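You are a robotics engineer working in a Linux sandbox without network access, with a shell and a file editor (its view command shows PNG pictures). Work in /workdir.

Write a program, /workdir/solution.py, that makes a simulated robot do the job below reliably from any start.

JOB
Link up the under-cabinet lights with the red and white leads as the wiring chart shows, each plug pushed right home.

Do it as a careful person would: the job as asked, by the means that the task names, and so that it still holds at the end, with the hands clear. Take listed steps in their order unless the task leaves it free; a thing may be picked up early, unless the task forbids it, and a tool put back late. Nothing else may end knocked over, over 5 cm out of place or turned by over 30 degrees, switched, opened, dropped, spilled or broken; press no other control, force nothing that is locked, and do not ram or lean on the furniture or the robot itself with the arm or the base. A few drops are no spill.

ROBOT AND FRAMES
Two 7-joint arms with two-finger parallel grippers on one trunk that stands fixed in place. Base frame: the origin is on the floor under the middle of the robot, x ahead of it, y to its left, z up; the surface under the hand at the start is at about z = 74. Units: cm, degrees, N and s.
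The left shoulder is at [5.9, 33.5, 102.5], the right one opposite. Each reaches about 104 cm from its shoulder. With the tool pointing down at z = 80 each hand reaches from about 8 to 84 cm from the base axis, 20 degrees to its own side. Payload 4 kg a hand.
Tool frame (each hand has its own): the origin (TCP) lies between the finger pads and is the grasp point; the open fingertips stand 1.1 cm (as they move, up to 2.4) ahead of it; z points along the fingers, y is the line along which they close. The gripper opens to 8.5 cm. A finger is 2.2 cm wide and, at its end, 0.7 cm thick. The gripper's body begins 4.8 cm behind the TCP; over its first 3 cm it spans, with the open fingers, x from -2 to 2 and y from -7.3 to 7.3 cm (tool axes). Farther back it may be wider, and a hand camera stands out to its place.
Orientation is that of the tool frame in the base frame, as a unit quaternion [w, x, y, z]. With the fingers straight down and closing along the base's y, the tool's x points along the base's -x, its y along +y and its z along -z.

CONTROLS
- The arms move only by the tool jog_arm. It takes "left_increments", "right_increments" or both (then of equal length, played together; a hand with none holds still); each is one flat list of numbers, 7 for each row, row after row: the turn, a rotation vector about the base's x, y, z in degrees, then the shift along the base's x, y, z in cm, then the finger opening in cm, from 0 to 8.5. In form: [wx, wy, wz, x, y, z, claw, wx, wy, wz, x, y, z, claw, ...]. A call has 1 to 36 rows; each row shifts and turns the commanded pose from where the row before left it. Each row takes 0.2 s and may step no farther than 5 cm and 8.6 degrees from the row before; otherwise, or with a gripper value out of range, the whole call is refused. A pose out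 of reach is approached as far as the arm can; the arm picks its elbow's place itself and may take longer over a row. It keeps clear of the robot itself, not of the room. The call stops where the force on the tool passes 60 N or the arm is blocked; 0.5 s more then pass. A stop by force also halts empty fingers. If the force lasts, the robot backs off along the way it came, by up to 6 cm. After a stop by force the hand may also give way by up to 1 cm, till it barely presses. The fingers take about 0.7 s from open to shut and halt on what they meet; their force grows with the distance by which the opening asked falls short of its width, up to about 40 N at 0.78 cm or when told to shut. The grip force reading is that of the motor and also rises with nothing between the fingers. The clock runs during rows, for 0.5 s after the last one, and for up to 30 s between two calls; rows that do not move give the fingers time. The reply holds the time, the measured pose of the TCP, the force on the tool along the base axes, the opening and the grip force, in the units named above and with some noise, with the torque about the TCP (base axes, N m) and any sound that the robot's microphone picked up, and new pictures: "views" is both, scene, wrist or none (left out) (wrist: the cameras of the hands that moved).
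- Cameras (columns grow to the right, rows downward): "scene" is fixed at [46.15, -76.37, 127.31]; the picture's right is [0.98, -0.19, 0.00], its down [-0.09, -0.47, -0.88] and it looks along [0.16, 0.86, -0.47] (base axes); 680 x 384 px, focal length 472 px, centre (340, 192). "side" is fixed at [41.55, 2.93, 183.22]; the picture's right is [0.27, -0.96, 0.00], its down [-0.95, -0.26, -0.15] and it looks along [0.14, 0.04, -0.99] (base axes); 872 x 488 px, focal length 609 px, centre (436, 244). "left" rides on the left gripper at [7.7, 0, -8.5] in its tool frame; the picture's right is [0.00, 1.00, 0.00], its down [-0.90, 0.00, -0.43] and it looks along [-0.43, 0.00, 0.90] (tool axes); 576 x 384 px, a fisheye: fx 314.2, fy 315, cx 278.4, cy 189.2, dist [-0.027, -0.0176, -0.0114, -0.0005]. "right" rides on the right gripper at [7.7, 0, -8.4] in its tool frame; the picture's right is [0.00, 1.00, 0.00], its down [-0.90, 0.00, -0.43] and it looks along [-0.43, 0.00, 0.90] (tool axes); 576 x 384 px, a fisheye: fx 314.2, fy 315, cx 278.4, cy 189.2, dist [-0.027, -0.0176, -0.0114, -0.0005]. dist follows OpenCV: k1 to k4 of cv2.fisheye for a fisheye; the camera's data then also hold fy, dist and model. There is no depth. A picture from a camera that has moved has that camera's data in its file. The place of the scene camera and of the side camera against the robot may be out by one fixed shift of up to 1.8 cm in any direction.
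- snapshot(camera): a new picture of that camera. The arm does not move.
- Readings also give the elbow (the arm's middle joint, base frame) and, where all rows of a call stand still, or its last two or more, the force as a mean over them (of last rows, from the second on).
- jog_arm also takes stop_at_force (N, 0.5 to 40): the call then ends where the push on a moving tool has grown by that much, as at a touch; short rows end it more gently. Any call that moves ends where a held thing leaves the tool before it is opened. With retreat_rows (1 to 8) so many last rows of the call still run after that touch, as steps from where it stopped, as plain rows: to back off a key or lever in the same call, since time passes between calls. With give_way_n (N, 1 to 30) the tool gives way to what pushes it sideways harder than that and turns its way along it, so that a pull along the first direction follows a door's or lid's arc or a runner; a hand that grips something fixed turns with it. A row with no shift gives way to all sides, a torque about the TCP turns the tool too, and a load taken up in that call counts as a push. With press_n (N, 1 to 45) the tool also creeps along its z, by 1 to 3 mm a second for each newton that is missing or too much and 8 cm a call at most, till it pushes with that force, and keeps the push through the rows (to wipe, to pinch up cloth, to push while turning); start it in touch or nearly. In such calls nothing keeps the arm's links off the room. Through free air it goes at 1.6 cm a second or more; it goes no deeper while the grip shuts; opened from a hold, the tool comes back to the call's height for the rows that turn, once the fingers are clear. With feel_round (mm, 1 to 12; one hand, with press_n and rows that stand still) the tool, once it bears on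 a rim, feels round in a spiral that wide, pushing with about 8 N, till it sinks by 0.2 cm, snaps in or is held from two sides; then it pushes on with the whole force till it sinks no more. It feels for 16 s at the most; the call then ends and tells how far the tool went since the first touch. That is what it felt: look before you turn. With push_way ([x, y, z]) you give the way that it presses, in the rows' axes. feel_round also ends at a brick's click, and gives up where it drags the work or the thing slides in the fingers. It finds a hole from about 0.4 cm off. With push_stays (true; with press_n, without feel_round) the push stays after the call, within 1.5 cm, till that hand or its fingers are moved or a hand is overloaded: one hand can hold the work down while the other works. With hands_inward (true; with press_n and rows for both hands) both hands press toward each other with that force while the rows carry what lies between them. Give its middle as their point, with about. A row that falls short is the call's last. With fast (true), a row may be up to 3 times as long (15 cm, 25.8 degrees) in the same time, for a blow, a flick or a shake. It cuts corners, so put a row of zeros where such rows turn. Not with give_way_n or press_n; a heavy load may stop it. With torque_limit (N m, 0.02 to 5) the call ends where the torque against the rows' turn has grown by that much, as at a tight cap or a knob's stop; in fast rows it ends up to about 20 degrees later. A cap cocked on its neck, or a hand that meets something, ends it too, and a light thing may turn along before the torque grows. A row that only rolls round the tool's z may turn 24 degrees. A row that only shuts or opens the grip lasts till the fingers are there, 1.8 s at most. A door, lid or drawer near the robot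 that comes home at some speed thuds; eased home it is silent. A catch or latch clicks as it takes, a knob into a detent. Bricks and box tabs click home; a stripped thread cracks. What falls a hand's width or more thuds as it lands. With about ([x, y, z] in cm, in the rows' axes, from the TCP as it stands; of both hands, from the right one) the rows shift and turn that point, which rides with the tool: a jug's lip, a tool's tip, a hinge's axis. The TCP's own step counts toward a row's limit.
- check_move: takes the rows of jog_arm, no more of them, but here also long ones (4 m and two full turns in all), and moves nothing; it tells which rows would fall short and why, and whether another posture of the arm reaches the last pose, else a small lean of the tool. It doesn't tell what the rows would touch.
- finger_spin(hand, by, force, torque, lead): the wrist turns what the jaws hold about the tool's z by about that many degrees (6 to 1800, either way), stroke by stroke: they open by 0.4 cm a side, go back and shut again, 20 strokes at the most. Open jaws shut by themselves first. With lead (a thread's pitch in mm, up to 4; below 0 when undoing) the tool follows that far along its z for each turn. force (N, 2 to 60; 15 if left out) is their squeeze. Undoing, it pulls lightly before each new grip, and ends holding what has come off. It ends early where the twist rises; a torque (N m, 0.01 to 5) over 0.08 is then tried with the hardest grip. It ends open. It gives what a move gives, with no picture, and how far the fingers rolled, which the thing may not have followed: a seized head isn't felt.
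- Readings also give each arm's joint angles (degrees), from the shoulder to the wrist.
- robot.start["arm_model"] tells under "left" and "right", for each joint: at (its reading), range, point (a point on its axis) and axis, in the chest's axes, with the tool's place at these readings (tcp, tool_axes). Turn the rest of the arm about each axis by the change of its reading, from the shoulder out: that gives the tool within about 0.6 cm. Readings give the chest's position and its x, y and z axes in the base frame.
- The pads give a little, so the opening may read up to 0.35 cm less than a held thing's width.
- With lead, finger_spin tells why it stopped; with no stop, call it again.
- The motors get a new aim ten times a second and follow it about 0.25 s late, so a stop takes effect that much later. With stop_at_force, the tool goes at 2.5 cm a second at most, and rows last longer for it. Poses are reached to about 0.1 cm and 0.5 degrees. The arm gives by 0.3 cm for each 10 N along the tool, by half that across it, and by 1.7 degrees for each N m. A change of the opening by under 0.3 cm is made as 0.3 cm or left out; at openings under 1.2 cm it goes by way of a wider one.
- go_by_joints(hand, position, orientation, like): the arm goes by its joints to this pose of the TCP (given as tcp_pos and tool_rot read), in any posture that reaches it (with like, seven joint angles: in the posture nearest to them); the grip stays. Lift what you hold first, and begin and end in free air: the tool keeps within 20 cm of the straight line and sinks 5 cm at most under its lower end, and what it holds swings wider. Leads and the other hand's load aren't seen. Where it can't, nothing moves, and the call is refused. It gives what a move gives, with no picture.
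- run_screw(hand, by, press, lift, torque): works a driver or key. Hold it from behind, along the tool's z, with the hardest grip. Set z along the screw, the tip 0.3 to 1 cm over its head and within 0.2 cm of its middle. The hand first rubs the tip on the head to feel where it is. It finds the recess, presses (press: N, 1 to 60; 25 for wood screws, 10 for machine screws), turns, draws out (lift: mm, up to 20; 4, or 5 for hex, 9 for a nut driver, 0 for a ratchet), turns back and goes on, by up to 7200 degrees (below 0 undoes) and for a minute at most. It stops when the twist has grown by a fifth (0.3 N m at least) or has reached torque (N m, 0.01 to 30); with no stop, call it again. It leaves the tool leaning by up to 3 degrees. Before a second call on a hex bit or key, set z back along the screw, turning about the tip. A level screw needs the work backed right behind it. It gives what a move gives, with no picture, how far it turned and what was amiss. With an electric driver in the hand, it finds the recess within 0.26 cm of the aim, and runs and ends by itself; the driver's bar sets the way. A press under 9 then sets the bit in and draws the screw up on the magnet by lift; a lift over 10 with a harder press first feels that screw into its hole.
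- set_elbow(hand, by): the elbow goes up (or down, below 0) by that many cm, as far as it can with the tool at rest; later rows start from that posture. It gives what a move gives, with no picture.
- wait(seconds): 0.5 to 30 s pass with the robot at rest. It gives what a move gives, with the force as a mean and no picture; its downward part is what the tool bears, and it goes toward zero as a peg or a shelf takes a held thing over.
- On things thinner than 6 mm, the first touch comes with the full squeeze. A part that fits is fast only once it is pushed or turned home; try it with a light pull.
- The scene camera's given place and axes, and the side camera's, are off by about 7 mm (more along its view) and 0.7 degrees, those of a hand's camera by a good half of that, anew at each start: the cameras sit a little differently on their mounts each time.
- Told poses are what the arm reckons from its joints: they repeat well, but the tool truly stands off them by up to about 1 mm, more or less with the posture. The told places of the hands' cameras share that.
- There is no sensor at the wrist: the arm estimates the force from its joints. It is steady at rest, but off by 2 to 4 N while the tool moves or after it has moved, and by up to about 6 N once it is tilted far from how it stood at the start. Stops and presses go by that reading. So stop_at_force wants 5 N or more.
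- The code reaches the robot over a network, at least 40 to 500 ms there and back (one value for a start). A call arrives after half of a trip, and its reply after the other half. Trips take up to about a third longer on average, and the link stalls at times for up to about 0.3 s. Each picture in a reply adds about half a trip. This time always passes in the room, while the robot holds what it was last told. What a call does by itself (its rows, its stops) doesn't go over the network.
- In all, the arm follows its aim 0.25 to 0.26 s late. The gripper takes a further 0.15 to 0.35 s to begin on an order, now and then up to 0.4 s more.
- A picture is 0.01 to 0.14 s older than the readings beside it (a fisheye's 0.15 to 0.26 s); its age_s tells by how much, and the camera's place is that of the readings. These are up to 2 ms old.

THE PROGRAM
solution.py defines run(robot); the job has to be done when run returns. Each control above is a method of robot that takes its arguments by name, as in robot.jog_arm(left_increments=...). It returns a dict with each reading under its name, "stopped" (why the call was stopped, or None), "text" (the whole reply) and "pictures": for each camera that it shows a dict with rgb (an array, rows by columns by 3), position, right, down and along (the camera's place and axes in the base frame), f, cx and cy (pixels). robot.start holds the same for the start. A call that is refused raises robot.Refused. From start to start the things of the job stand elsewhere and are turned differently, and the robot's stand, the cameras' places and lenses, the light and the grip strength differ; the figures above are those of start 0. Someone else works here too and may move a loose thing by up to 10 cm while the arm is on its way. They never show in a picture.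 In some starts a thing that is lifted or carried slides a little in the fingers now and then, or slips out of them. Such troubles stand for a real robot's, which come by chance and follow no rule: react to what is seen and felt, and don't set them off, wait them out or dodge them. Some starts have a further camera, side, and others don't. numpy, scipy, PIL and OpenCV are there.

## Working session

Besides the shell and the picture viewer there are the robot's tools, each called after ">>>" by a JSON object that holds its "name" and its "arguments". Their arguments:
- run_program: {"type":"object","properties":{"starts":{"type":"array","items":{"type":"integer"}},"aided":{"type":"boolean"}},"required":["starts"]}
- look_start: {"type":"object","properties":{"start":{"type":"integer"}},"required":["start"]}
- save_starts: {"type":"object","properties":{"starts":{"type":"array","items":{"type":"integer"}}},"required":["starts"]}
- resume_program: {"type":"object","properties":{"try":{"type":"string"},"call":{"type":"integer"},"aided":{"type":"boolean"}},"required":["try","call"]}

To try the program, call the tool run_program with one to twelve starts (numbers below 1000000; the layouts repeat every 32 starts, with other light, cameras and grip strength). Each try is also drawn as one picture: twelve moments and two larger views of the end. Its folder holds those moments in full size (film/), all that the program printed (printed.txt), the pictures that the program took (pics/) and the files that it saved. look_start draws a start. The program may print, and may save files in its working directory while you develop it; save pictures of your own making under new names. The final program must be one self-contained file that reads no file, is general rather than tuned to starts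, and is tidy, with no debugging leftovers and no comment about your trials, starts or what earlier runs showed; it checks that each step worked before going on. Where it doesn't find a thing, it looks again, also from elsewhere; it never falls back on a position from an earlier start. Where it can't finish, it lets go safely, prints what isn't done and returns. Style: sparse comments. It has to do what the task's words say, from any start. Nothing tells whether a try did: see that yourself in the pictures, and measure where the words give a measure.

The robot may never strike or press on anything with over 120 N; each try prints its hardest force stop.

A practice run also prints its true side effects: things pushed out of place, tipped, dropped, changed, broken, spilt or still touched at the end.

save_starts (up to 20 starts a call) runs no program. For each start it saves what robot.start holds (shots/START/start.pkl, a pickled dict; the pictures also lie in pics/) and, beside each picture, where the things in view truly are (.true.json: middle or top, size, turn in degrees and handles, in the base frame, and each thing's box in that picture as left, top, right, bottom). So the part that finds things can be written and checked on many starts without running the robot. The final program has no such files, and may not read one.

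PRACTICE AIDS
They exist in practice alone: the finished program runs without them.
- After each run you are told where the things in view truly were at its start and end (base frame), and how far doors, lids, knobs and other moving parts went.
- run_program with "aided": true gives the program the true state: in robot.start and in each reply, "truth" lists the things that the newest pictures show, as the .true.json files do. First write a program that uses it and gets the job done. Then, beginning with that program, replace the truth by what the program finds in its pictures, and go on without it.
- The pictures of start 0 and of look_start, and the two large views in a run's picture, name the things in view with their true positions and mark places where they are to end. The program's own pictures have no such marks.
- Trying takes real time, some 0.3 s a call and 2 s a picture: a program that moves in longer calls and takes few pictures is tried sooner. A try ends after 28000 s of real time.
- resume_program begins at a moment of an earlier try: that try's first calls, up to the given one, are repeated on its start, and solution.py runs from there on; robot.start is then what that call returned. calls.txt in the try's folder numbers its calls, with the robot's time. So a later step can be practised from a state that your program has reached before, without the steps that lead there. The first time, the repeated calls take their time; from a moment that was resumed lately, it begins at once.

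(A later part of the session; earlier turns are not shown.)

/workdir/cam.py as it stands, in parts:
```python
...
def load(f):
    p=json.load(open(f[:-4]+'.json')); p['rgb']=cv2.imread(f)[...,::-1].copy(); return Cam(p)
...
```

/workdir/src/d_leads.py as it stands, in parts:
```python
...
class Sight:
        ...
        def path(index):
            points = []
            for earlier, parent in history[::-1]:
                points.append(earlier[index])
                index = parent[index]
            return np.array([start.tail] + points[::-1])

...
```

>>> {"name": "run_program", "arguments": {"starts": [138,140,152,153,155,156,158,163,176,183]}}

```text
start 138: the program ran to its end; ended at 1289 s after 426 calls; force stops 0; side effects: none; picture: runs/025_start138/film.png
truly, at the start (base frame, cm): link lead middle [47.2, 27.6, 74.2]; barrel plug middle [58.1, 30.4, 74.6], turned -88.0 degrees; barrel plug middle [58.2, 25.6, 74.6], turned -88.0 degrees; link lead middle [56.9, 28.0, 74.4]; barrel plug middle [67.8, 30.5, 74.6], turned -93.0 degrees; barrel plug middle [67.5, 25.7, 74.6], turned -93.0 degrees; link lead middle [47.2, 11.0, 74.2]; barrel plug middle [58.0, 14.0, 74.6], turned -87.0 degrees; barrel plug middle [58.2, 9.2, 74.6], turned -87.0 degrees; link lead middle [57.8, 5.0, 74.4]; barrel plug middle [65.9, 13.0, 74.6], turned -63.0 degrees; barrel plug middle [68.1, 8.7, 74.6], turned -63.0 degrees; link lead middle [53.5, -1.2, 74.2]; barrel plug middle [63.9, 2.9, 74.6], turned -81.0 degrees; barrel plug middle [64.7, -1.9, 74.6], turned -81.0 degrees; link lead middle [48.6, -21.4, 74.2]
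truly, at the end (base frame, cm): link lead middle [60.6, 22.6, 76.1]; barrel plug middle [71.4, 25.2, 78.1], turned -90.0 degrees; barrel plug middle [71.4, 20.0, 78.1], turned -90.0 degrees; link lead middle [61.0, 29.9, 76.1]; barrel plug middle [71.4, 34.5, 78.1], turned -90.0 degrees; barrel plug middle [71.4, 28.8, 78.1], turned -90.0 degrees; link lead middle [63.7, 2.3, 77.0]; barrel plug middle [71.4, 16.4, 78.1], turned -90.0 degrees; barrel plug middle [71.4, -11.8, 78.1], turned -90.0 degrees; link lead middle [61.2, 2.0, 76.1]; barrel plug middle [71.4, 9.8, 78.1], turned -90.0 degrees; barrel plug middle [71.4, -4.6, 78.1], turned -90.0 degrees; link lead middle [60.8, -3.3, 76.0]; barrel plug middle [71.4, 1.8, 78.1], turned -90.0 degrees; barrel plug middle [71.4, -8.2, 78.1], turned -90.0 degrees; link lead middle [60.8, -20.5, 76.1]
All seven leads are plugged in as the chart shows.

start 140: the program ran to its end; ended at 1263 s after 458 calls; force stops 0; side effects: none; picture: runs/025_start140/film.png
truly, at the start (base frame, cm): link lead middle [56.5, 36.0, 74.2]; barrel plug middle [65.6, 42.6, 74.6], turned -65.0 degrees; barrel plug middle [67.5, 38.2, 74.6], turned -66.0 degrees; link lead middle [50.4, 29.6, 74.3]; barrel plug middle [61.6, 28.3, 74.6], turned -104.0 degrees; barrel plug middle [60.3, 25.2, 74.6], turned -105.0 degrees; link lead middle [56.9, 16.3, 74.2]; barrel plug middle [68.0, 17.9, 74.6], turned -94.0 degrees; barrel plug middle [67.6, 13.2, 74.6], turned -94.0 degrees; link lead middle [56.1, 0.7, 74.4]; barrel plug middle [65.8, 5.5, 74.6], turned -75.0 degrees; barrel plug middle [67.5, 1.1, 74.6], turned -82.0 degrees; link lead middle [54.0, -4.1, 74.2]; barrel plug middle [65.0, -5.7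, 74.6], turned -107.0 degrees; barrel plug middle [63.4, -10.1, 74.6], turned -110.0 degrees; link lead middle [49.1, -23.4, 74.2]
truly, at the end (base frame, cm): link lead middle [63.6, 26.8, 76.8]; barrel plug middle [71.3, 34.5, 78.1], turned -90.0 degrees; barrel plug middle [71.3, 28.8, 78.1], turned -90.0 degrees; link lead middle [60.7, 22.4, 75.9]; barrel plug middle [71.4, 25.2, 78.1], turned -90.0 degrees; barrel plug middle [71.4, 20.0, 78.1], turned -90.0 degrees; link lead middle [63.7, 2.3, 77.0]; barrel plug middle [71.4, 16.4, 78.1], turned -89.0 degrees; barrel plug middle [71.4, -11.8, 78.1], turned -90.0 degrees; link lead middle [60.9, -2.0, 76.0]; barrel plug middle [71.4, 1.8, 78.1], turned -90.0 degrees; barrel plug middle [71.4, -8.1, 78.1], turned -91.0 degrees; link lead middle [61.2, 1.1, 76.2]; barrel plug middle [71.4, 9.8, 78.1], turned -89.0 degrees; barrel plug middle [71.4, -4.6, 78.1], turned -90.0 degrees; link lead middle [60.8, -20.5, 76.0]
All seven leads are plugged in as the chart shows.

start 152: the program ran to its end; ended at 1854 s after 641 calls; force stops 0; side effects: none; picture: runs/025_start152/film.png
truly, at the start (base frame, cm): link lead middle [48.9, 31.7, 74.2]; barrel plug middle [56.8, 39.7, 74.6], turned -57.0 degrees; barrel plug middle [59.4, 35.6, 74.6], turned -57.0 degrees; link lead middle [54.4, 25.7, 74.3]; barrel plug middle [65.7, 28.9, 74.6], turned -84.0 degrees; barrel plug middle [64.9, 24.1, 74.6], turned -87.0 degrees; link lead middle [52.2, 19.6, 74.3]; barrel plug middle [63.2, 18.2, 74.6], turned -107.0 degrees; barrel plug middle [61.9, 13.7, 74.6], turned -111.0 degrees; link lead middle [50.5, 7.6, 74.2]; barrel plug middle [61.7, 8.0, 74.6], turned -100.0 degrees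; barrel plug middle [60.8, 3.3, 74.6], turned -100.0 degrees; link lead middle [55.1, -4.6, 74.2]; barrel plug middle [66.3, -3.4, 74.6], turned -96.0 degrees; barrel plug middle [65.8, -8.2, 74.6], turned -96.0 degrees; link lead middle [51.8, -23.1, 74.2]
truly, at the end (base frame, cm): link lead middle [60.6, 31.4, 76.2]; barrel plug middle [71.3, 34.5, 78.1], turned -90.0 degrees; barrel plug middle [71.4, 28.8, 78.1], turned -90.0 degrees; link lead middle [60.6, 22.7, 76.2]; barrel plug middle [71.4, 25.2, 78.1], turned -90.0 degrees; barrel plug middle [71.3, 20.0, 78.1], turned -90.0 degrees; link lead middle [63.9, 3.4, 77.1]; barrel plug middle [71.3, 16.4, 78.1], turned -90.0 degrees; barrel plug middle [71.4, -11.8, 78.1], turned -90.0 degrees; link lead middle [61.1, 2.7, 76.0]; barrel plug middle [71.4, 9.8, 78.1], turned -90.0 degrees; barrel plug middle [71.4, -4.6, 78.1], turned -90.0 degrees; link lead middle [60.8, -3.2, 75.9]; barrel plug middle [71.4, 1.8, 78.1], turned -90.0 degrees; barrel plug middle [71.4, -8.2, 78.1], turned -90.0 degrees; link lead middle [60.8, -20.5, 76.1]
All seven leads are plugged in as the chart shows.

start 153: the program ran to its end; ended at 1224 s after 465 calls; force stops 0; side effects: none; picture: runs/025_start153/film.png
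truly, at the start (base frame, cm): link lead middle [56.3, 42.4, 74.2]; barrel plug middle [67.2, 39.7, 74.6], turned -116.0 degrees; barrel plug middle [65.0, 35.4, 74.6], turned -116.0 degrees; link lead middle [57.0, 26.2, 74.2]; barrel plug middle [67.9, 28.8, 74.6], turned -89.0 degrees; barrel plug middle [68.0, 24.0, 74.6], turned -89.0 degrees; link lead middle [54.9, 16.1, 74.2]; barrel plug middle [65.1, 20.6, 74.6], turned -79.0 degrees; barrel plug middle [66.1, 15.9, 74.6], turned -79.0 degrees; link lead middle [51.0, -0.4, 74.2]; barrel plug middle [61.2, 4.3, 74.6], turned -78.0 degrees; barrel plug middle [62.2, -0.4, 74.6], turned -78.0 degrees; link lead middle [55.4, -13.8, 74.3]; barrel plug middle [65.4, -9.0, 74.6], turned -77.0 degrees; barrel plug middle [66.6, -13.6, 74.6], turned -77.0 degrees; link lead middle [46.5, -20.0, 74.2]
truly, at the end (base frame, cm): link lead middle [60.6, 31.4, 76.1]; barrel plug middle [71.4, 34.5, 78.1], turned -90.0 degrees; barrel plug middle [71.3, 28.8, 78.1], turned -90.0 degrees; link lead middle [60.6, 22.3, 76.1]; barrel plug middle [71.3, 25.2, 78.1], turned -90.0 degrees; barrel plug middle [71.3, 20.0, 78.1], turned -90.0 degrees; link lead middle [63.6, 2.3, 77.1]; barrel plug middle [71.2, 16.4, 78.2], turned -89.0 degrees; barrel plug middle [71.4, -11.8, 78.1], turned -90.0 degrees; link lead middle [61.1, 2.5, 76.0]; barrel plug middle [71.4, 9.8, 78.1], turned -90.0 degrees; barrel plug middle [71.4, -4.6, 78.1], turned -90.0 degrees; link lead middle [61.2, -5.5, 76.1]; barrel plug middle [71.4, 1.8, 78.1], turned -89.0 degrees; barrel plug middle [71.4, -8.2, 78.1], turned -90.0 degrees; link lead middle [61.9, -16.8, 76.2]
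All seven leads are plugged in as the chart shows.

start 155: the program ran to its end; ended at 1136 s after 400 calls; force stops 0; side effects: none; picture: runs/025_start155/film.png
truly, at the start (base frame, cm): link lead middle [47.8, 30.6, 74.2]; barrel plug middle [56.3, 38.0, 74.6], turned -61.0 degrees; barrel plug middle [58.6, 33.8, 74.6], turned -61.0 degrees; link lead middle [55.0, 31.2, 74.7]; barrel plug middle [65.6, 28.2, 74.6], turned -118.0 degrees; barrel plug middle [63.3, 24.0, 74.6], turned -118.0 degrees; link lead middle [57.1, 14.0, 74.2]; barrel plug middle [67.9, 17.0, 74.6], turned -87.0 degrees; barrel plug middle [68.1, 12.2, 74.6], turned -87.0 degrees; link lead middle [55.3, 5.2, 74.2]; barrel plug middle [66.5, 4.9, 74.6], turned -104.0 degrees; barrel plug middle [65.4, 0.3, 74.6], turned -104.0 degrees; link lead middle [53.2, -7.8, 74.2]; barrel plug middle [64.3, -8.8, 74.6], turned -107.0 degrees; barrel plug middle [62.9, -13.4, 74.6], turned -107.0 degrees; link lead middle [52.5, -25.0, 74.2]
truly, at the end (base frame, cm): link lead middle [60.6, 31.4, 76.2]; barrel plug middle [71.4, 34.5, 78.2], turned -90.0 degrees; barrel plug middle [71.4, 28.8, 78.1], turned -90.0 degrees; link lead middle [60.8, 22.4, 76.4]; barrel plug middle [71.4, 25.2, 78.1], turned -90.0 degrees; barrel plug middle [71.4, 20.0, 78.1], turned -90.0 degrees; link lead middle [63.7, 2.3, 77.0]; barrel plug middle [71.4, 16.4, 78.1], turned -89.0 degrees; barrel plug middle [71.4, -11.8, 78.1], turned -90.0 degrees; link lead middle [61.1, 2.6, 76.0]; barrel plug middle [71.4, 9.8, 78.1], turned -90.0 degrees; barrel plug middle [71.4, -4.6, 78.1], turned -90.0 degrees; link lead middle [60.8, -3.1, 76.0]; barrel plug middle [71.4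, 1.8, 78.1], turned -90.0 degrees; barrel plug middle [71.4, -8.2, 78.1], turned -90.0 degrees; link lead middle [60.8, -20.5, 76.0]
All seven leads are plugged in as the chart shows.

start 156: the program ran to its end; ended at 1265 s after 469 calls; force stops 0; side effects: none; picture: runs/025_start156/film.png
truly, at the start (base frame, cm): link lead middle [56.3, 26.6, 74.2]; barrel plug middle [66.3, 31.7, 74.6], turned -75.0 degrees; barrel plug middle [67.5, 27.0, 74.6], turned -75.0 degrees; link lead middle [55.1, 18.6, 74.2]; barrel plug middle [66.3, 18.7, 74.6], turned -102.0 degrees; barrel plug middle [65.4, 14.0, 74.6], turned -102.0 degrees; link lead middle [50.4, 1.2, 74.2]; barrel plug middle [59.7, 7.5, 74.6], turned -68.0 degrees; barrel plug middle [61.4, 3.1, 74.6], turned -68.0 degrees; link lead middle [51.3, -10.2, 74.2]; barrel plug middle [62.3, -7.8, 74.6], turned -90.0 degrees; barrel plug middle [62.3, -12.6, 74.6], turned -90.0 degrees; link lead middle [49.7, -21.3, 74.2]; barrel plug middle [60.6, -18.5, 74.6], turned -88.0 degrees; barrel plug middle [60.8, -23.3, 74.6], turned -88.0 degrees; link lead middle [47.2, -31.0, 74.2]
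truly, at the end (base frame, cm): link lead middle [60.6, 21.4, 76.1]; barrel plug middle [71.4, 24.5, 78.1], turned -90.0 degrees; barrel plug middle [71.3, 18.8, 78.1], turned -90.0 degrees; link lead middle [60.6, 12.3, 76.1]; barrel plug middle [71.4, 15.2, 78.1], turned -90.0 degrees; barrel plug middle [71.4, 10.0, 78.1], turned -90.0 degrees; link lead middle [63.6, -7.6, 77.0]; barrel plug middle [71.4, 6.4, 78.1], turned -90.0 degrees; barrel plug middle [71.4, -21.7, 78.1], turned -91.0 degrees; link lead middle [61.1, -7.6, 76.0]; barrel plug middle [71.4, -0.2, 78.1], turned -89.0 degrees; barrel plug middle [71.4, -14.6, 78.1], turned -90.0 degrees; link lead middle [60.8, -13.2, 76.0]; barrel plug middle [71.4, -8.2, 78.1], turned -90.0 degrees; barrel plug middle [71.4, -18.2, 78.1], turned -90.0 degrees; link lead middle [61.2, -34.8, 76.3]
All seven leads are plugged in as the chart shows.

start 158: the program ran to its end; ended at 1322 s after 433 calls; force stops 0; side effects: none; picture: runs/025_start158/film.png
truly, at the start (base frame, cm): link lead middle [46.7, 29.8, 74.3]; barrel plug middle [58.1, 30.6, 74.6], turned -95.0 degrees; barrel plug middle [57.2, 26.7, 74.6], turned -96.0 degrees; link lead middle [53.1, 26.8, 74.2]; barrel plug middle [64.4, 25.9, 74.6], turned -107.0 degrees; barrel plug middle [62.7, 21.4, 74.6], turned -105.0 degrees; link lead middle [50.6, 10.0, 74.2]; barrel plug middle [60.8, 14.7, 74.6], turned -78.0 degrees; barrel plug middle [61.8, 10.0, 74.6], turned -78.0 degrees; link lead middle [57.3, 2.8, 74.2]; barrel plug middle [68.4, 4.3, 74.6], turned -94.0 degrees; barrel plug middle [68.0, -0.5, 74.6], turned -94.0 degrees; link lead middle [50.3, -4.5, 74.2]; barrel plug middle [61.3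, -6.8, 74.6], turned -114.0 degrees; barrel plug middle [59.3, -11.2, 74.6], turned -114.0 degrees; link lead middle [54.4, -17.4, 74.2]
truly, at the end (base frame, cm): link lead middle [60.7, 31.9, 76.2]; barrel plug middle [71.4, 34.5, 78.1], turned -90.0 degrees; barrel plug middle [71.4, 28.8, 78.1], turned -90.0 degrees; link lead middle [60.6, 22.9, 76.1]; barrel plug middle [71.4, 25.2, 78.1], turned -90.0 degrees; barrel plug middle [71.4, 20.0, 78.1], turned -90.0 degrees; link lead middle [63.7, 2.4, 76.7]; barrel plug middle [71.4, 16.4, 78.1], turned -89.0 degrees; barrel plug middle [71.4, -11.8, 78.1], turned -91.0 degrees; link lead middle [61.1, 2.4, 75.8]; barrel plug middle [71.4, 9.8, 78.1], turned -90.0 degrees; barrel plug middle [71.4, -4.6, 78.1], turned -90.0 degrees; link lead middle [60.7, -3.1, 76.2]; barrel plug middle [71.4, 1.8, 78.1], turned -90.0 degrees; barrel plug middle [71.4, -8.2, 78.2], turned -90.0 degrees; link lead middle [60.8, -20.3, 76.0]
All seven leads are plugged in as the chart shows.

start 163: the program ran to its end; ended at 1295 s after 485 calls; force stops 0; side effects: none; picture: runs/025_start163/film.png
truly, at the start (base frame, cm): link lead middle [54.5, 40.2, 74.2]; barrel plug middle [65.1, 36.8, 74.6], turned -120.0 degrees; barrel plug middle [62.7, 32.6, 74.6], turned -120.0 degrees; link lead middle [54.5, 28.9, 74.2]; barrel plug middle [65.6, 27.6, 74.6], turned -109.0 degrees; barrel plug middle [64.0, 23.1, 74.6], turned -109.0 degrees; link lead middle [53.8, 14.2, 74.2]; barrel plug middle [64.9, 15.9, 74.6], turned -94.0 degrees; barrel plug middle [64.6, 11.1, 74.6], turned -94.0 degrees; link lead middle [57.5, 2.2, 74.2]; barrel plug middle [68.5, 4.2, 74.6], turned -92.0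 degrees; barrel plug middle [68.4, -0.6, 74.6], turned -92.0 degrees; link lead middle [54.7, -8.8, 74.4]; barrel plug middle [65.1, -4.4, 74.6], turned -78.0 degrees; barrel plug middle [65.9, -9.2, 74.7], turned -79.0 degrees; link lead middle [55.9, -12.6, 74.2]
truly, at the end (base frame, cm): link lead middle [60.6, 31.4, 76.1]; barrel plug middle [71.3, 34.5, 78.1], turned -90.0 degrees; barrel plug middle [71.4, 28.8, 78.1], turned -90.0 degrees; link lead middle [60.6, 22.6, 76.1]; barrel plug middle [71.3, 25.2, 78.1], turned -90.0 degrees; barrel plug middle [71.4, 20.0, 78.1], turned -90.0 degrees; link lead middle [63.7, 2.4, 76.9]; barrel plug middle [71.4, 16.4, 78.1], turned -90.0 degrees; barrel plug middle [71.4, -11.7, 78.1], turned -91.0 degrees; link lead middle [61.0, 2.7, 76.3]; barrel plug middle [71.4, 9.8, 78.1], turned -90.0 degrees; barrel plug middle [71.4, -4.6, 78.1], turned -90.0 degrees; link lead middle [60.8, -3.3, 75.9]; barrel plug middle [71.4, 1.8, 78.1], turned -90.0 degrees; barrel plug middle [71.4, -8.2, 78.1], turned -90.0 degrees; link lead middle [60.8, -20.4, 76.0]
All seven leads are plugged in as the chart shows.

start 176: the program ran to its end; ended at 1132 s after 428 calls; force stops 0; side effects: none; picture: runs/025_start176/film.png
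truly, at the start (base frame, cm): link lead middle [56.3, 47.3, 74.2]; barrel plug middle [66.8, 43.4, 74.6], turned -123.0 degrees; barrel plug middle [64.2, 39.4, 74.6], turned -123.0 degrees; link lead middle [50.1, 24.9, 74.2]; barrel plug middle [61.3, 25.5, 74.6], turned -99.0 degrees; barrel plug middle [60.5, 20.8, 74.6], turned -99.0 degrees; link lead middle [56.9, 17.3, 74.2]; barrel plug middle [68.2, 19.7, 74.6], turned -98.0 degrees; barrel plug middle [67.5, 14.9, 74.6], turned -98.0 degrees; link lead middle [52.3, 4.3, 74.2]; barrel plug middle [63.3, 6.3, 74.6], turned -89.0 degrees; barrel plug middle [63.3, 1.5, 74.6], turned -89.0 degrees; link lead middle [45.8, -1.5, 74.3]; barrel plug middle [55.3, 4.9, 74.7], turned -73.0 degrees; barrel plug middle [57.2, -1.8, 74.6], turned -77.0 degrees; link lead middle [50.7, -18.6, 74.2]
truly, at the end (base frame, cm): link lead middle [61.6, 29.4, 76.1]; barrel plug middle [71.3, 34.5, 78.1], turned -89.0 degrees; barrel plug middle [71.4, 28.8, 78.1], turned -90.0 degrees; link lead middle [60.6, 22.9, 76.1]; barrel plug middle [71.4, 25.2, 78.1], turned -90.0 degrees; barrel plug middle [71.3, 20.0, 78.1], turned -90.0 degrees; link lead middle [63.7, 1.7, 77.0]; barrel plug middle [71.4, 16.4, 78.1], turned -90.0 degrees; barrel plug middle [71.4, -11.7, 78.1], turned -91.0 degrees; link lead middle [60.9, -2.0, 76.0]; barrel plug middle [71.3, 1.8, 78.1], turned -90.0 degrees; barrel plug middle [71.4, -8.1, 78.1], turned -91.0 degrees; link lead middle [63.8, 0.5, 79.1]; barrel plug middle [71.3, 9.8, 78.1], turned -88.0 degrees; barrel plug middle [71.4, -4.6, 78.1], turned -89.0 degrees; link lead middle [60.8, -20.4, 76.1]
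All seven leads are plugged in as the chart shows.

start 183: the program ran to its end; ended at 1366 s after 450 calls; force stops 0; side effects: none; picture: runs/025_start183/film.png
truly, at the start (base frame, cm): link lead middle [47.6, 27.2, 74.2]; barrel plug middle [58.0, 31.4, 74.6], turned -80.0 degrees; barrel plug middle [58.8, 26.7, 74.6], turned -80.0 degrees; link lead middle [51.6, 19.6, 74.2]; barrel plug middle [62.6, 21.7, 74.6], turned -92.0 degrees; barrel plug middle [62.4, 16.9, 74.6], turned -92.0 degrees; link lead middle [48.5, 3.5, 74.4]; barrel plug middle [57.4, 10.3, 74.6], turned -65.0 degrees; barrel plug middle [59.5, 6.0, 74.7], turned -64.0 degrees; link lead middle [52.9, 1.4, 74.2]; barrel plug middle [64.2, 0.7, 74.6], turned -107.0 degrees; barrel plug middle [62.8, -3.9, 74.6], turned -105.0 degrees; link lead middle [51.1, -14.1, 74.2]; barrel plug middle [60.7, -8.2, 74.6], turned -71.0 degrees; barrel plug middle [62.2, -12.8, 74.6], turned -71.0 degrees; link lead middle [54.4, -28.5, 74.2]
truly, at the end (base frame, cm): link lead middle [60.6, 26.4, 76.1]; barrel plug middle [71.3, 29.5, 78.1], turned -90.0 degrees; barrel plug middle [71.4, 23.8, 78.1], turned -90.0 degrees; link lead middle [60.6, 17.5, 76.1]; barrel plug middle [71.4, 20.2, 78.1], turned -90.0 degrees; barrel plug middle [71.4, 15.0, 78.1], turned -90.0 degrees; link lead middle [63.6, -2.7, 77.0]; barrel plug middle [71.4, 11.4, 78.1], turned -89.0 degrees; barrel plug middle [71.4, -16.8, 78.1], turned -90.0 degrees; link lead middle [61.0, -7.9, 76.0]; barrel plug middle [71.4, -3.2, 78.1], turned -90.0 degrees; barrel plug middle [71.4, -13.1, 78.1], turned -91.0 degrees; link lead middle [61.3, -3.8, 76.1]; barrel plug middle [71.4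, 4.8, 78.1], turned -89.0 degrees; barrel plug middle [71.4, -9.6, 78.1], turned -90.0 degrees; link lead middle [60.8, -25.4, 76.0]
All seven leads are plugged in as the chart shows.
```

```bash
cd /workdir; cmp solution.py old/final_a.py && echo same; ls runs/025_start153 runs/025_start153/film; ls runs/025_start153/pics | wc -l; head -c 900 runs/025_start153/calls.txt; echo; wc runs/025_start153/calls.txt; cat runs/025_start153/printed.txt
```

```text
same
runs/025_start153:
calls.txt
film
film.png
pics
printed.txt
solution.py

runs/025_start153/film:
00_0s.png
01_37s.png
02_72s.png
03_132s.png
04_186s.png
05_278s.png
06_399s.png
07_558s.png
08_775s.png
09_915s.png
10_1073s.png
11_1224s.png
560
1 2.4 s jog_arm
2 4.2 s jog_arm
3 7.7 s jog_arm
4 10.1 s jog_arm
5 12.6 s jog_arm
6 15.6 s jog_arm
7 18.2 s jog_arm
8 20.9 s jog_arm
9 23.3 s jog_arm
10 25.9 s jog_arm
11 28.2 s jog_arm
12 31.4 s jog_arm
13 33.8 s jog_arm
14 36.8 s jog_arm
15 39.4 s jog_arm
16 42.1 s jog_arm
17 44.6 s jog_arm
18 47.2 s jog_arm
19 50.2 s jog_arm
20 52.3 s jog_arm
21 54.9 s jog_arm
22 57.1 s jog_arm
23 59.2 s jog_arm
24 61.7 s jog_arm
25 63.8 s jog_arm
26 65.9 s jog_arm
27 68.5 s jog_arm
28 70.6 s jog_arm
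29 72.3 s jog_arm
30 75.4 s jog_arm
31 78.3 s jog_arm
32 80.4 s jog_arm
33 83.0 s jog_arm
34 85.0 s jog_arm
35 87.1 s jog_arm
36 89.7 s jog_arm
37 91.8 s jog_arm
38 93.9 s jog_arm
39 96.5 s jog_arm
40 98.6 s jog_arm
41 100.7 s jog_arm
42 103.6 s jog_arm
43 122.9 s jog_arm
44 126.0 s jog_arm
45 128.9 s jog_arm
46 131.9 s jog_arm
47 135.0 s jog_arm
48 137.7 s jog_arm
49 140.4 s jog_arm
50 141.0 s check_move
 465 1860 9286 runs/025_start153/calls.txt
All seven leads are plugged in as the chart shows.
```

```bash
cd /workdir; ls runs/025_start153/pics | tail -6; cat runs/025_start153/pics/$(ls runs/025_start153/pics | grep json | tail -1); echo; cat mont.py | head -20; python - <<'E'
import glob,json,os,numpy as np
fs=sorted(glob.glob('runs/025_start153/pics/*.json'),key=lambda p:int(os.path.basename(p).split('_')[0]))
for f in fs[-42:-22]:
    d=json.load(open(f)); print(os.path.basename(f),np.round(d['position'],1))
E
```

```text
518_left.json
518_left.png
519_left.json
519_left.png
520_left.json
520_left.png
{"position": [52.54, -4.44, 98.97], "right": [-0.0051, 1.0, 0.0012], "down": [0.9528, 0.0045, 0.3035], "along": [0.3035, 0.0027, -0.9528], "f": 314.2, "cx": 278.4, "cy": 189.2, "fy": 315.0, "dist": [-0.027, -0.0176, -0.0114, -0.0005], "model": "fisheye", "age_s": 0.226}
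import sys,cv2,numpy as np
def mont(files,cols,out,scale=1.0,labels=None):
    ims=[cv2.imread(f) if isinstance(f,str) else f for f in files]
    ims=[cv2.resize(i,None,fx=scale,fy=scale,interpolation=cv2.INTER_AREA if scale<1 else cv2.INTER_CUBIC) for i in ims]
    h=max(i.shape[0] for i in ims);w=max(i.shape[1] for i in ims)
    rows=(len(ims)+cols-1)//cols
    M=np.zeros((h*rows,w*cols,3),np.uint8)
    for k,i in enumerate(ims):
        i=i.copy()
        l=labels[k] if labels else (files[k] if isinstance(files[k],str) else str(k))
        cv2.putText(i,str(l)[-40:],(3,14),0,0.45,(0,255,255),1)
        M[k//cols*h:k//cols*h+i.shape[0],k%cols*w:k%cols*w+i.shape[1]]=i
    cv2.imwrite(out,M)
if __name__=='__main__':
    mont(sys.argv[4:],int(sys.argv[2]),sys.argv[1],float(sys.argv[3]))
462_right.json [ 49.  -21.6  96. ]
463_right.json [ 55.8 -16.7  96. ]
464_right.json [49.9 -8.7 96.1]
467_right.json [ 47.9 -12.2  91.1]
478_right.json [ 67.6 -11.4  97. ]
479_right.json [ 67.6 -17.4  97. ]
480_right.json [ 67.6 -23.4  97.1]
481_right.json [ 67.7 -29.4  97. ]
482_right.json [ 67.7 -35.4  97. ]
483_right.json [ 67.6 -41.4  97.1]
485_left.json [67.4 42.7 97. ]
486_left.json [67.4 36.7 97. ]
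488_left.json [67.5 30.7 97. ]
489_left.json [67.4 24.6 97. ]
490_left.json [67.4 18.6 97.1]
491_left.json [67.5 12.6 96.9]
492_left.json [67.5  6.6 97. ]
493_left.json [67.6  0.8 97.1]
494_left.json [67.5 -5.4 97. ]
496_right.json [ 42.7 -54.4 100. ]
```

```bash
cd /workdir; P=runs/025_start153/pics; python mont.py v/a.png 2 1.6 $P/489_left.png $P/490_left.png $P/491_left.png $P/492_left.png
```

```text
(no output)
```

View /workdir/v/a.png

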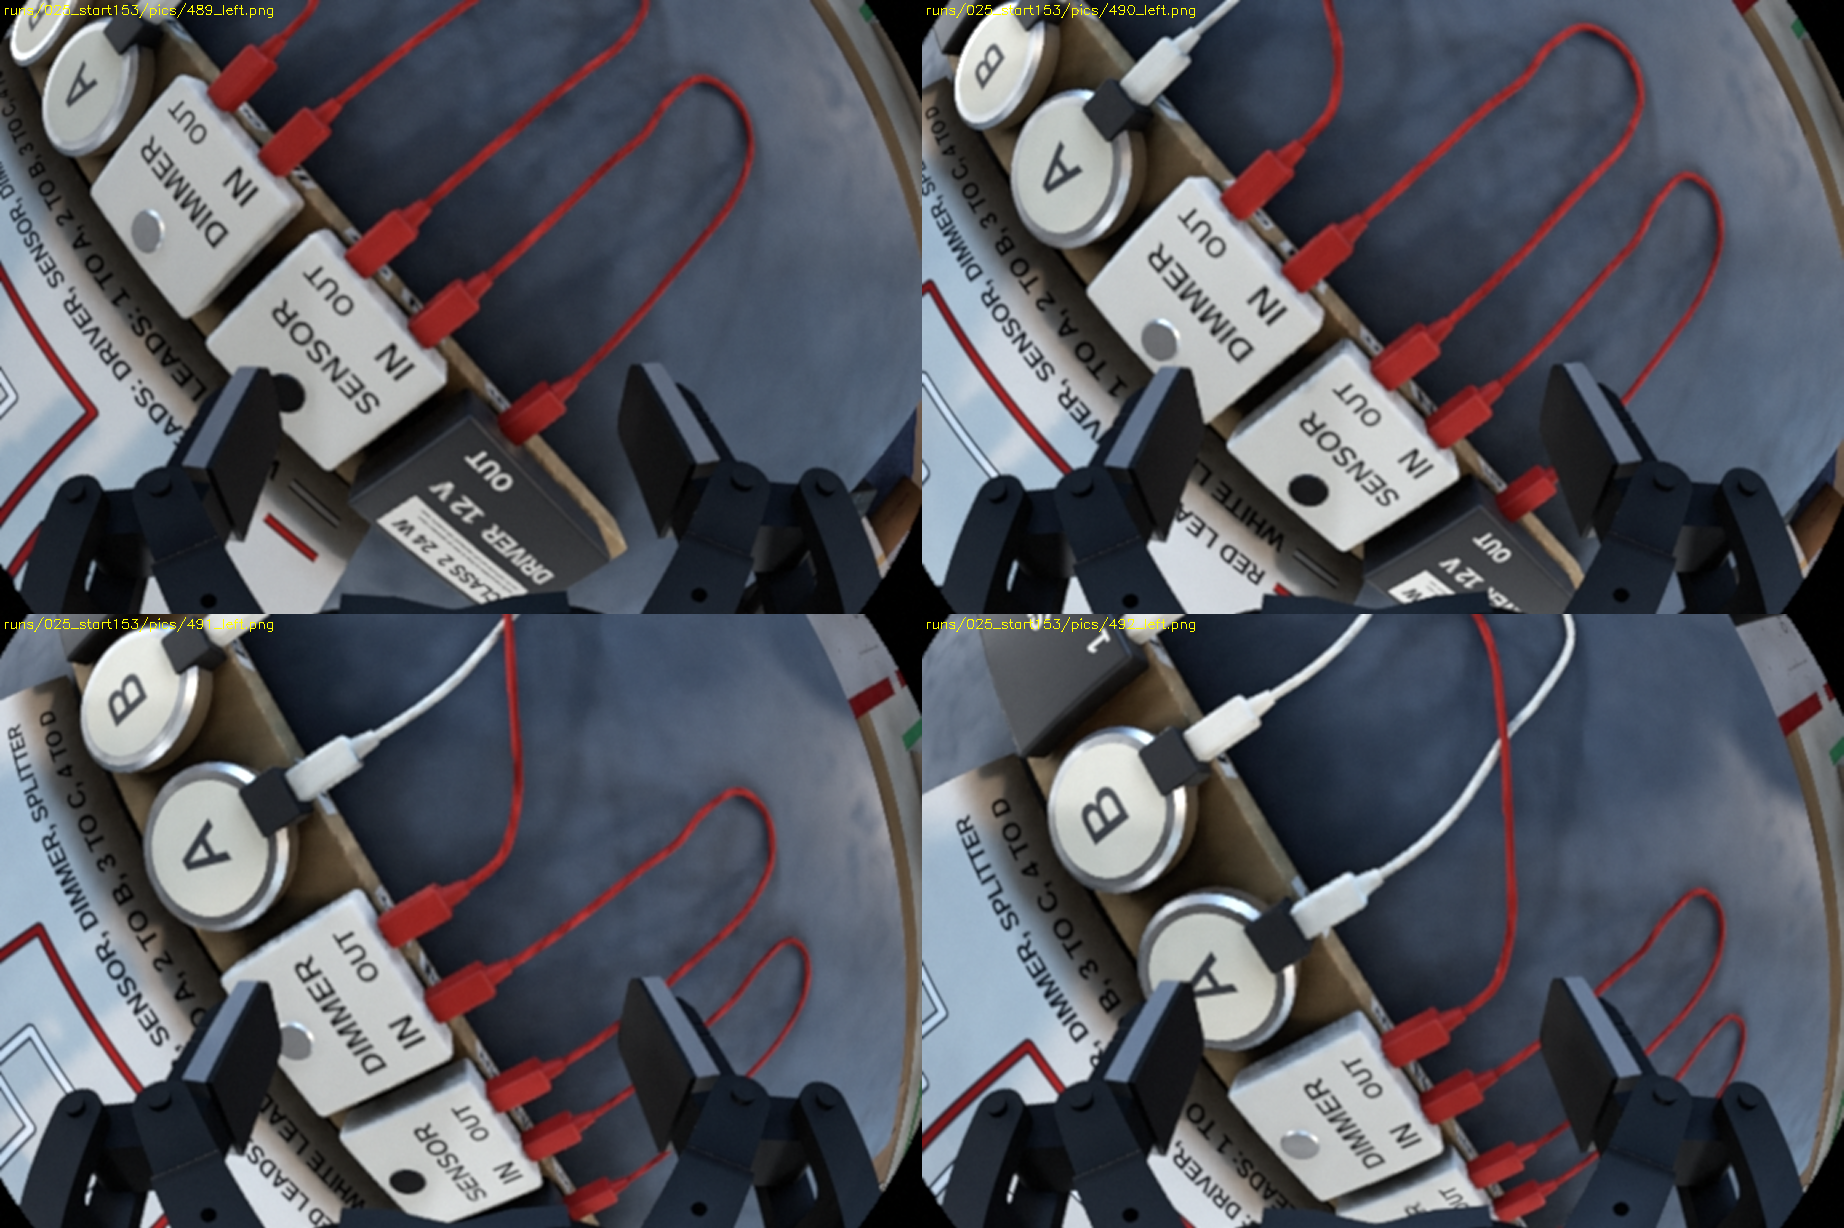

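```bash
cd /workdir
f=$(ls shots/25/pics/*.true.json | head -1); head -c 700 $f; echo; python - <<'E'
import glob,json,os,numpy as np
fs=sorted(glob.glob('runs/025_start153/pics/*.json'),key=lambda p:int(os.path.basename(p).split('_')[0]))
print(' '.join(f"{os.path.basename(f)[:-5].replace('_left','L').replace('_right','R')}:{json.load(open(f))['position'][1]:.0f}" for f in fs))
E
awk '{printf "%s%s ", $1, ($4=="check_move"?"c":"")}' runs/025_start153/calls.txt | tr ' ' '\n' | grep c | tr '\n' ' '; cat resume.py tweak.py
```

```text
{"time_s": 0.0, "things": [{"name": "link lead", "centre": [56.3, 42.4, 74.2], "corners": [[49.3, 43.4, 74.2], [63.2, 36.3, 74.6], [65.3, 40.6, 74.6], [51.0, 47.0, 74.2]], "top_z": 74.6, "box": [359, 122, 444, 237]}, {"name": "barrel plug", "centre": [67.2, 39.7, 74.6], "size": [1.3, 1.3, 4.6], "yaw": -116.0, "tilt": 90, "foot_top_z": [74.0, 75.3], "box": [369, 233, 389, 259]}, {"name": "barrel plug", "centre": [65.0, 35.4, 74.6], "size": [1.3, 1.3, 4.6], "yaw": -116.0, "tilt": 90, "foot_top_z": [74.0, 75.3], "box": [344, 222, 363, 248]}, {"name": "link lead", "centre": [57.0, 26.2, 74.2], "corners": [[49.9, 27.4, 74.2], [50.4, 23.8, 74.2], [65.9, 24.0, 74.6], [65.9, 28.8, 74.6]], "top_z": 7
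000L:18 000_scene:80 000_side:21 000R:-20 001L:22 002R:-22 005L:21 006L:15 007L:24 009L:21 010L:21 012L:16 013L:26 016R:-15 018R:-10 019R:-18 021R:-15 022R:-15 024R:-20 025R:-10 027R:-9 028R:-14 030R:-19 031R:-24 032R:-30 034R:-34 035R:-39 036R:-44 038R:-49 039R:-55 042L:56 043L:51 045L:45 046L:41 047L:36 049L:31 050L:26 051L:21 053L:16 054L:11 055L:6 057L:1 058L:-4 061R:-13 063L:13 065L:5 066L:-0 067L:-3 070L:-3 084L:10 085L:15 088R:-48 089R:-43 090R:-37 091R:-32 093R:-27 094R:-22 095R:-16 096R:-11 097R:-6 099R:-1 100R:5 103L:17 104L:9 105L:4 106L:1 107L:-9 110L:-0 124R:-22 125R:-12 126R:-9 127R:-4 128R:4 130R:-16 145L:13 147R:-48 148R:-43 149R:-38 150R:-33 151R:-28 152R:-23 154R:-18 155R:-13 156R:-7 157R:-2 158R:3 159R:8 160R:-1 162R:-9 163R:-14 164R:-17 165R:-27 167R:-12 179R:0 180R:-8 181R:-13 182R:-16 184R:-26 186R:-48 187R:-43 188R:-38 189R:-33 190R:-28 191R:-23 192R:-18 193R:-13 195R:-8 196R:-3 197R:2 198R:-10 208L:29 209L:21 210L:16 211L:13 212L:3 214L:13 228R:-23 229R:-18 230R:-12 232L:51 234L:45 235L:40 236L:35 237L:30 238L:24 239L:19 240L:14 241L:9 242L:4 243L:-2 244L:-7 245L:3 247L:13 248L:16 249L:21 250L:29 252L:6 264L:11 265L:21 266L:24 267L:29 268L:37 270L:24 282L:9 283L:14 284L:20 285L:25 286L:30 288L:35 289L:40 290L:46 291L:51 292L:42 293L:34 294L:29 295L:26 296L:16 298L:29 310L:23 311L:32 312L:35 313L:40 314L:49 316L:40 328L:18 329L:23 330L:27 331L:32 332L:37 333L:41 334L:46 335L:51 336L:53 337L:45 338L:40 340L:36 341L:26 343L:38 355R:-46 356R:-36 358R:-33 359R:-28 360R:-20 362R:-28 373R:1 374R:-5 376R:-10 377R:-16 378R:-21 379R:-27 380R:-32 381R:-37 382R:-43 383R:-48 384R:-50 385R:-40 386R:-37 387R:-32 388R:-24 390R:-30 402R:-23 403R:-13 404R:-10 405R:-5 406R:3 408R:-8 420R:-4 421R:-9 422R:-12 423R:-17 424R:-21 425R:-25 426R:-29 427R:-33 428R:-35 429R:-25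 430R:-22 431R:-17 432R:-9 434R:-4 435R:-9 436R:-13 437R:-17 438R:-21 439R:-25 440R:-29 442R:-33 444R:-16 452R:-4 453R:-8 454R:-12 455R:-15 456R:-19 457R:-23 458R:-26 459R:-30 460R:-35 461R:-25 462R:-22 463R:-17 464R:-9 467R:-12 478R:-11 479R:-17 480R:-23 481R:-29 482R:-35 483R:-41 485L:43 486L:37 488L:31 489L:25 490L:19 491L:13 492L:7 493L:1 494L:-5 496R:-54 497R:-49 498R:-44 499R:-39 500R:-34 501R:-29 502R:-24 503R:-19 504R:-14 505R:-9 507L:56 508L:51 509L:46 510L:41 511L:36 512L:31 513L:26 514L:21 516L:16 517L:11 518L:6 519L:1 520L:-4
50c 82c 100c 132c 149c 175c 209c 226c 252c 269c 294c 312c 339c 356c 381c 390c 412c 

import pickle as _p2, glob as _g2
def _entries(path):
    f = open(path, 'rb')
    while True:
        try: yield _p2.load(f)
        except EOFError: return
def restore(robot):
    for d in sorted(_g2.glob('/workdir/runs/*/jobs.pkl')):
        d = d[:-9]
        if '/runs/0' not in d: continue
        try: R = {e[0]: e[3] for e in _entries(d + '/rec.pkl')}
        except Exception: continue
        for n, rows, arms, bb, surveys in _entries(d + '/jobs.pkl'):
            r = R.get(n)
            if isinstance(r, dict) and abs(r.get('time', -9) - robot.start['time']) < 3 and all(np.allclose(r[h + '_tcp_pos'], robot.start[h + '_tcp_pos'], atol=0.3) for h in SIDE):
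                robot.start = {**R[0], **robot.start}
                job = Job(robot); job.batten = Batten(*bb); job.table = job.batten.table; job.surveys = surveys
                plugs = [Plug(p['colour'], p['centre'], p['axes']) for p in rows]
                for p, row in zip(plugs, rows): p.__dict__.update(row); p.mate = None if row['mate'] is None else plugs[row['mate']]
                job.loose = [p for p in plugs if not p.socket]; job.seated = {p.socket: p for p in plugs if p.socket}
                for h, a in arms.items(): job.arms[h].__dict__.update({k: a[k] for k in ('mount', 'claw', 'parked', 'aim')})
                return job, d.split('/')[-1], n
_fresh = run
def run(robot):
    if robot.start['time'] < 1: return _fresh(robot)
    job, name, n = restore(robot); log('RESUMED', name, n)
    steps = tweak(job, name, n)
    for _ in range(steps):
        if not job.checked: job.step()
    job.withdraw(); print('checked', job.checked)


def tweak(job, name, n):
    if name == '018_start79' and n == 414:
        job.survey(-44, -20); plug = job.loose[0]; job.inspect(plug)
        grip = job.first_in_reach(plug_grips(plug, job.sight, job.seated.values(), job.arms.values()), lambda g: [g.holding(np.array([34, -35, 75.5]), 180)])
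        job.take(grip, plug); arm = grip.arm
        arm.go(shifted(arm.aim, 1.5 * UP), grip.holding(np.array([34, -35, 75.5]), 180), step=1, stop_at_force=10)
        arm.let_go(3); log('HUNG')
        insert = Job.insert
        def slip(self, grip, name):
            Job.insert = insert
            way = self.carry(grip, grip.arm.aim, self.before(grip, name, 1.8))
            grip.arm.go(way[0], way[1], (way[1] + way[2]) / 2, step=1.5, stop_at_force=12)
            grip.arm.go(claw=3, still=4); grip.arm.go(claw=SHUT, still=4); log('SLIPPED')
            return False
        Job.insert = slip
    return 20
```

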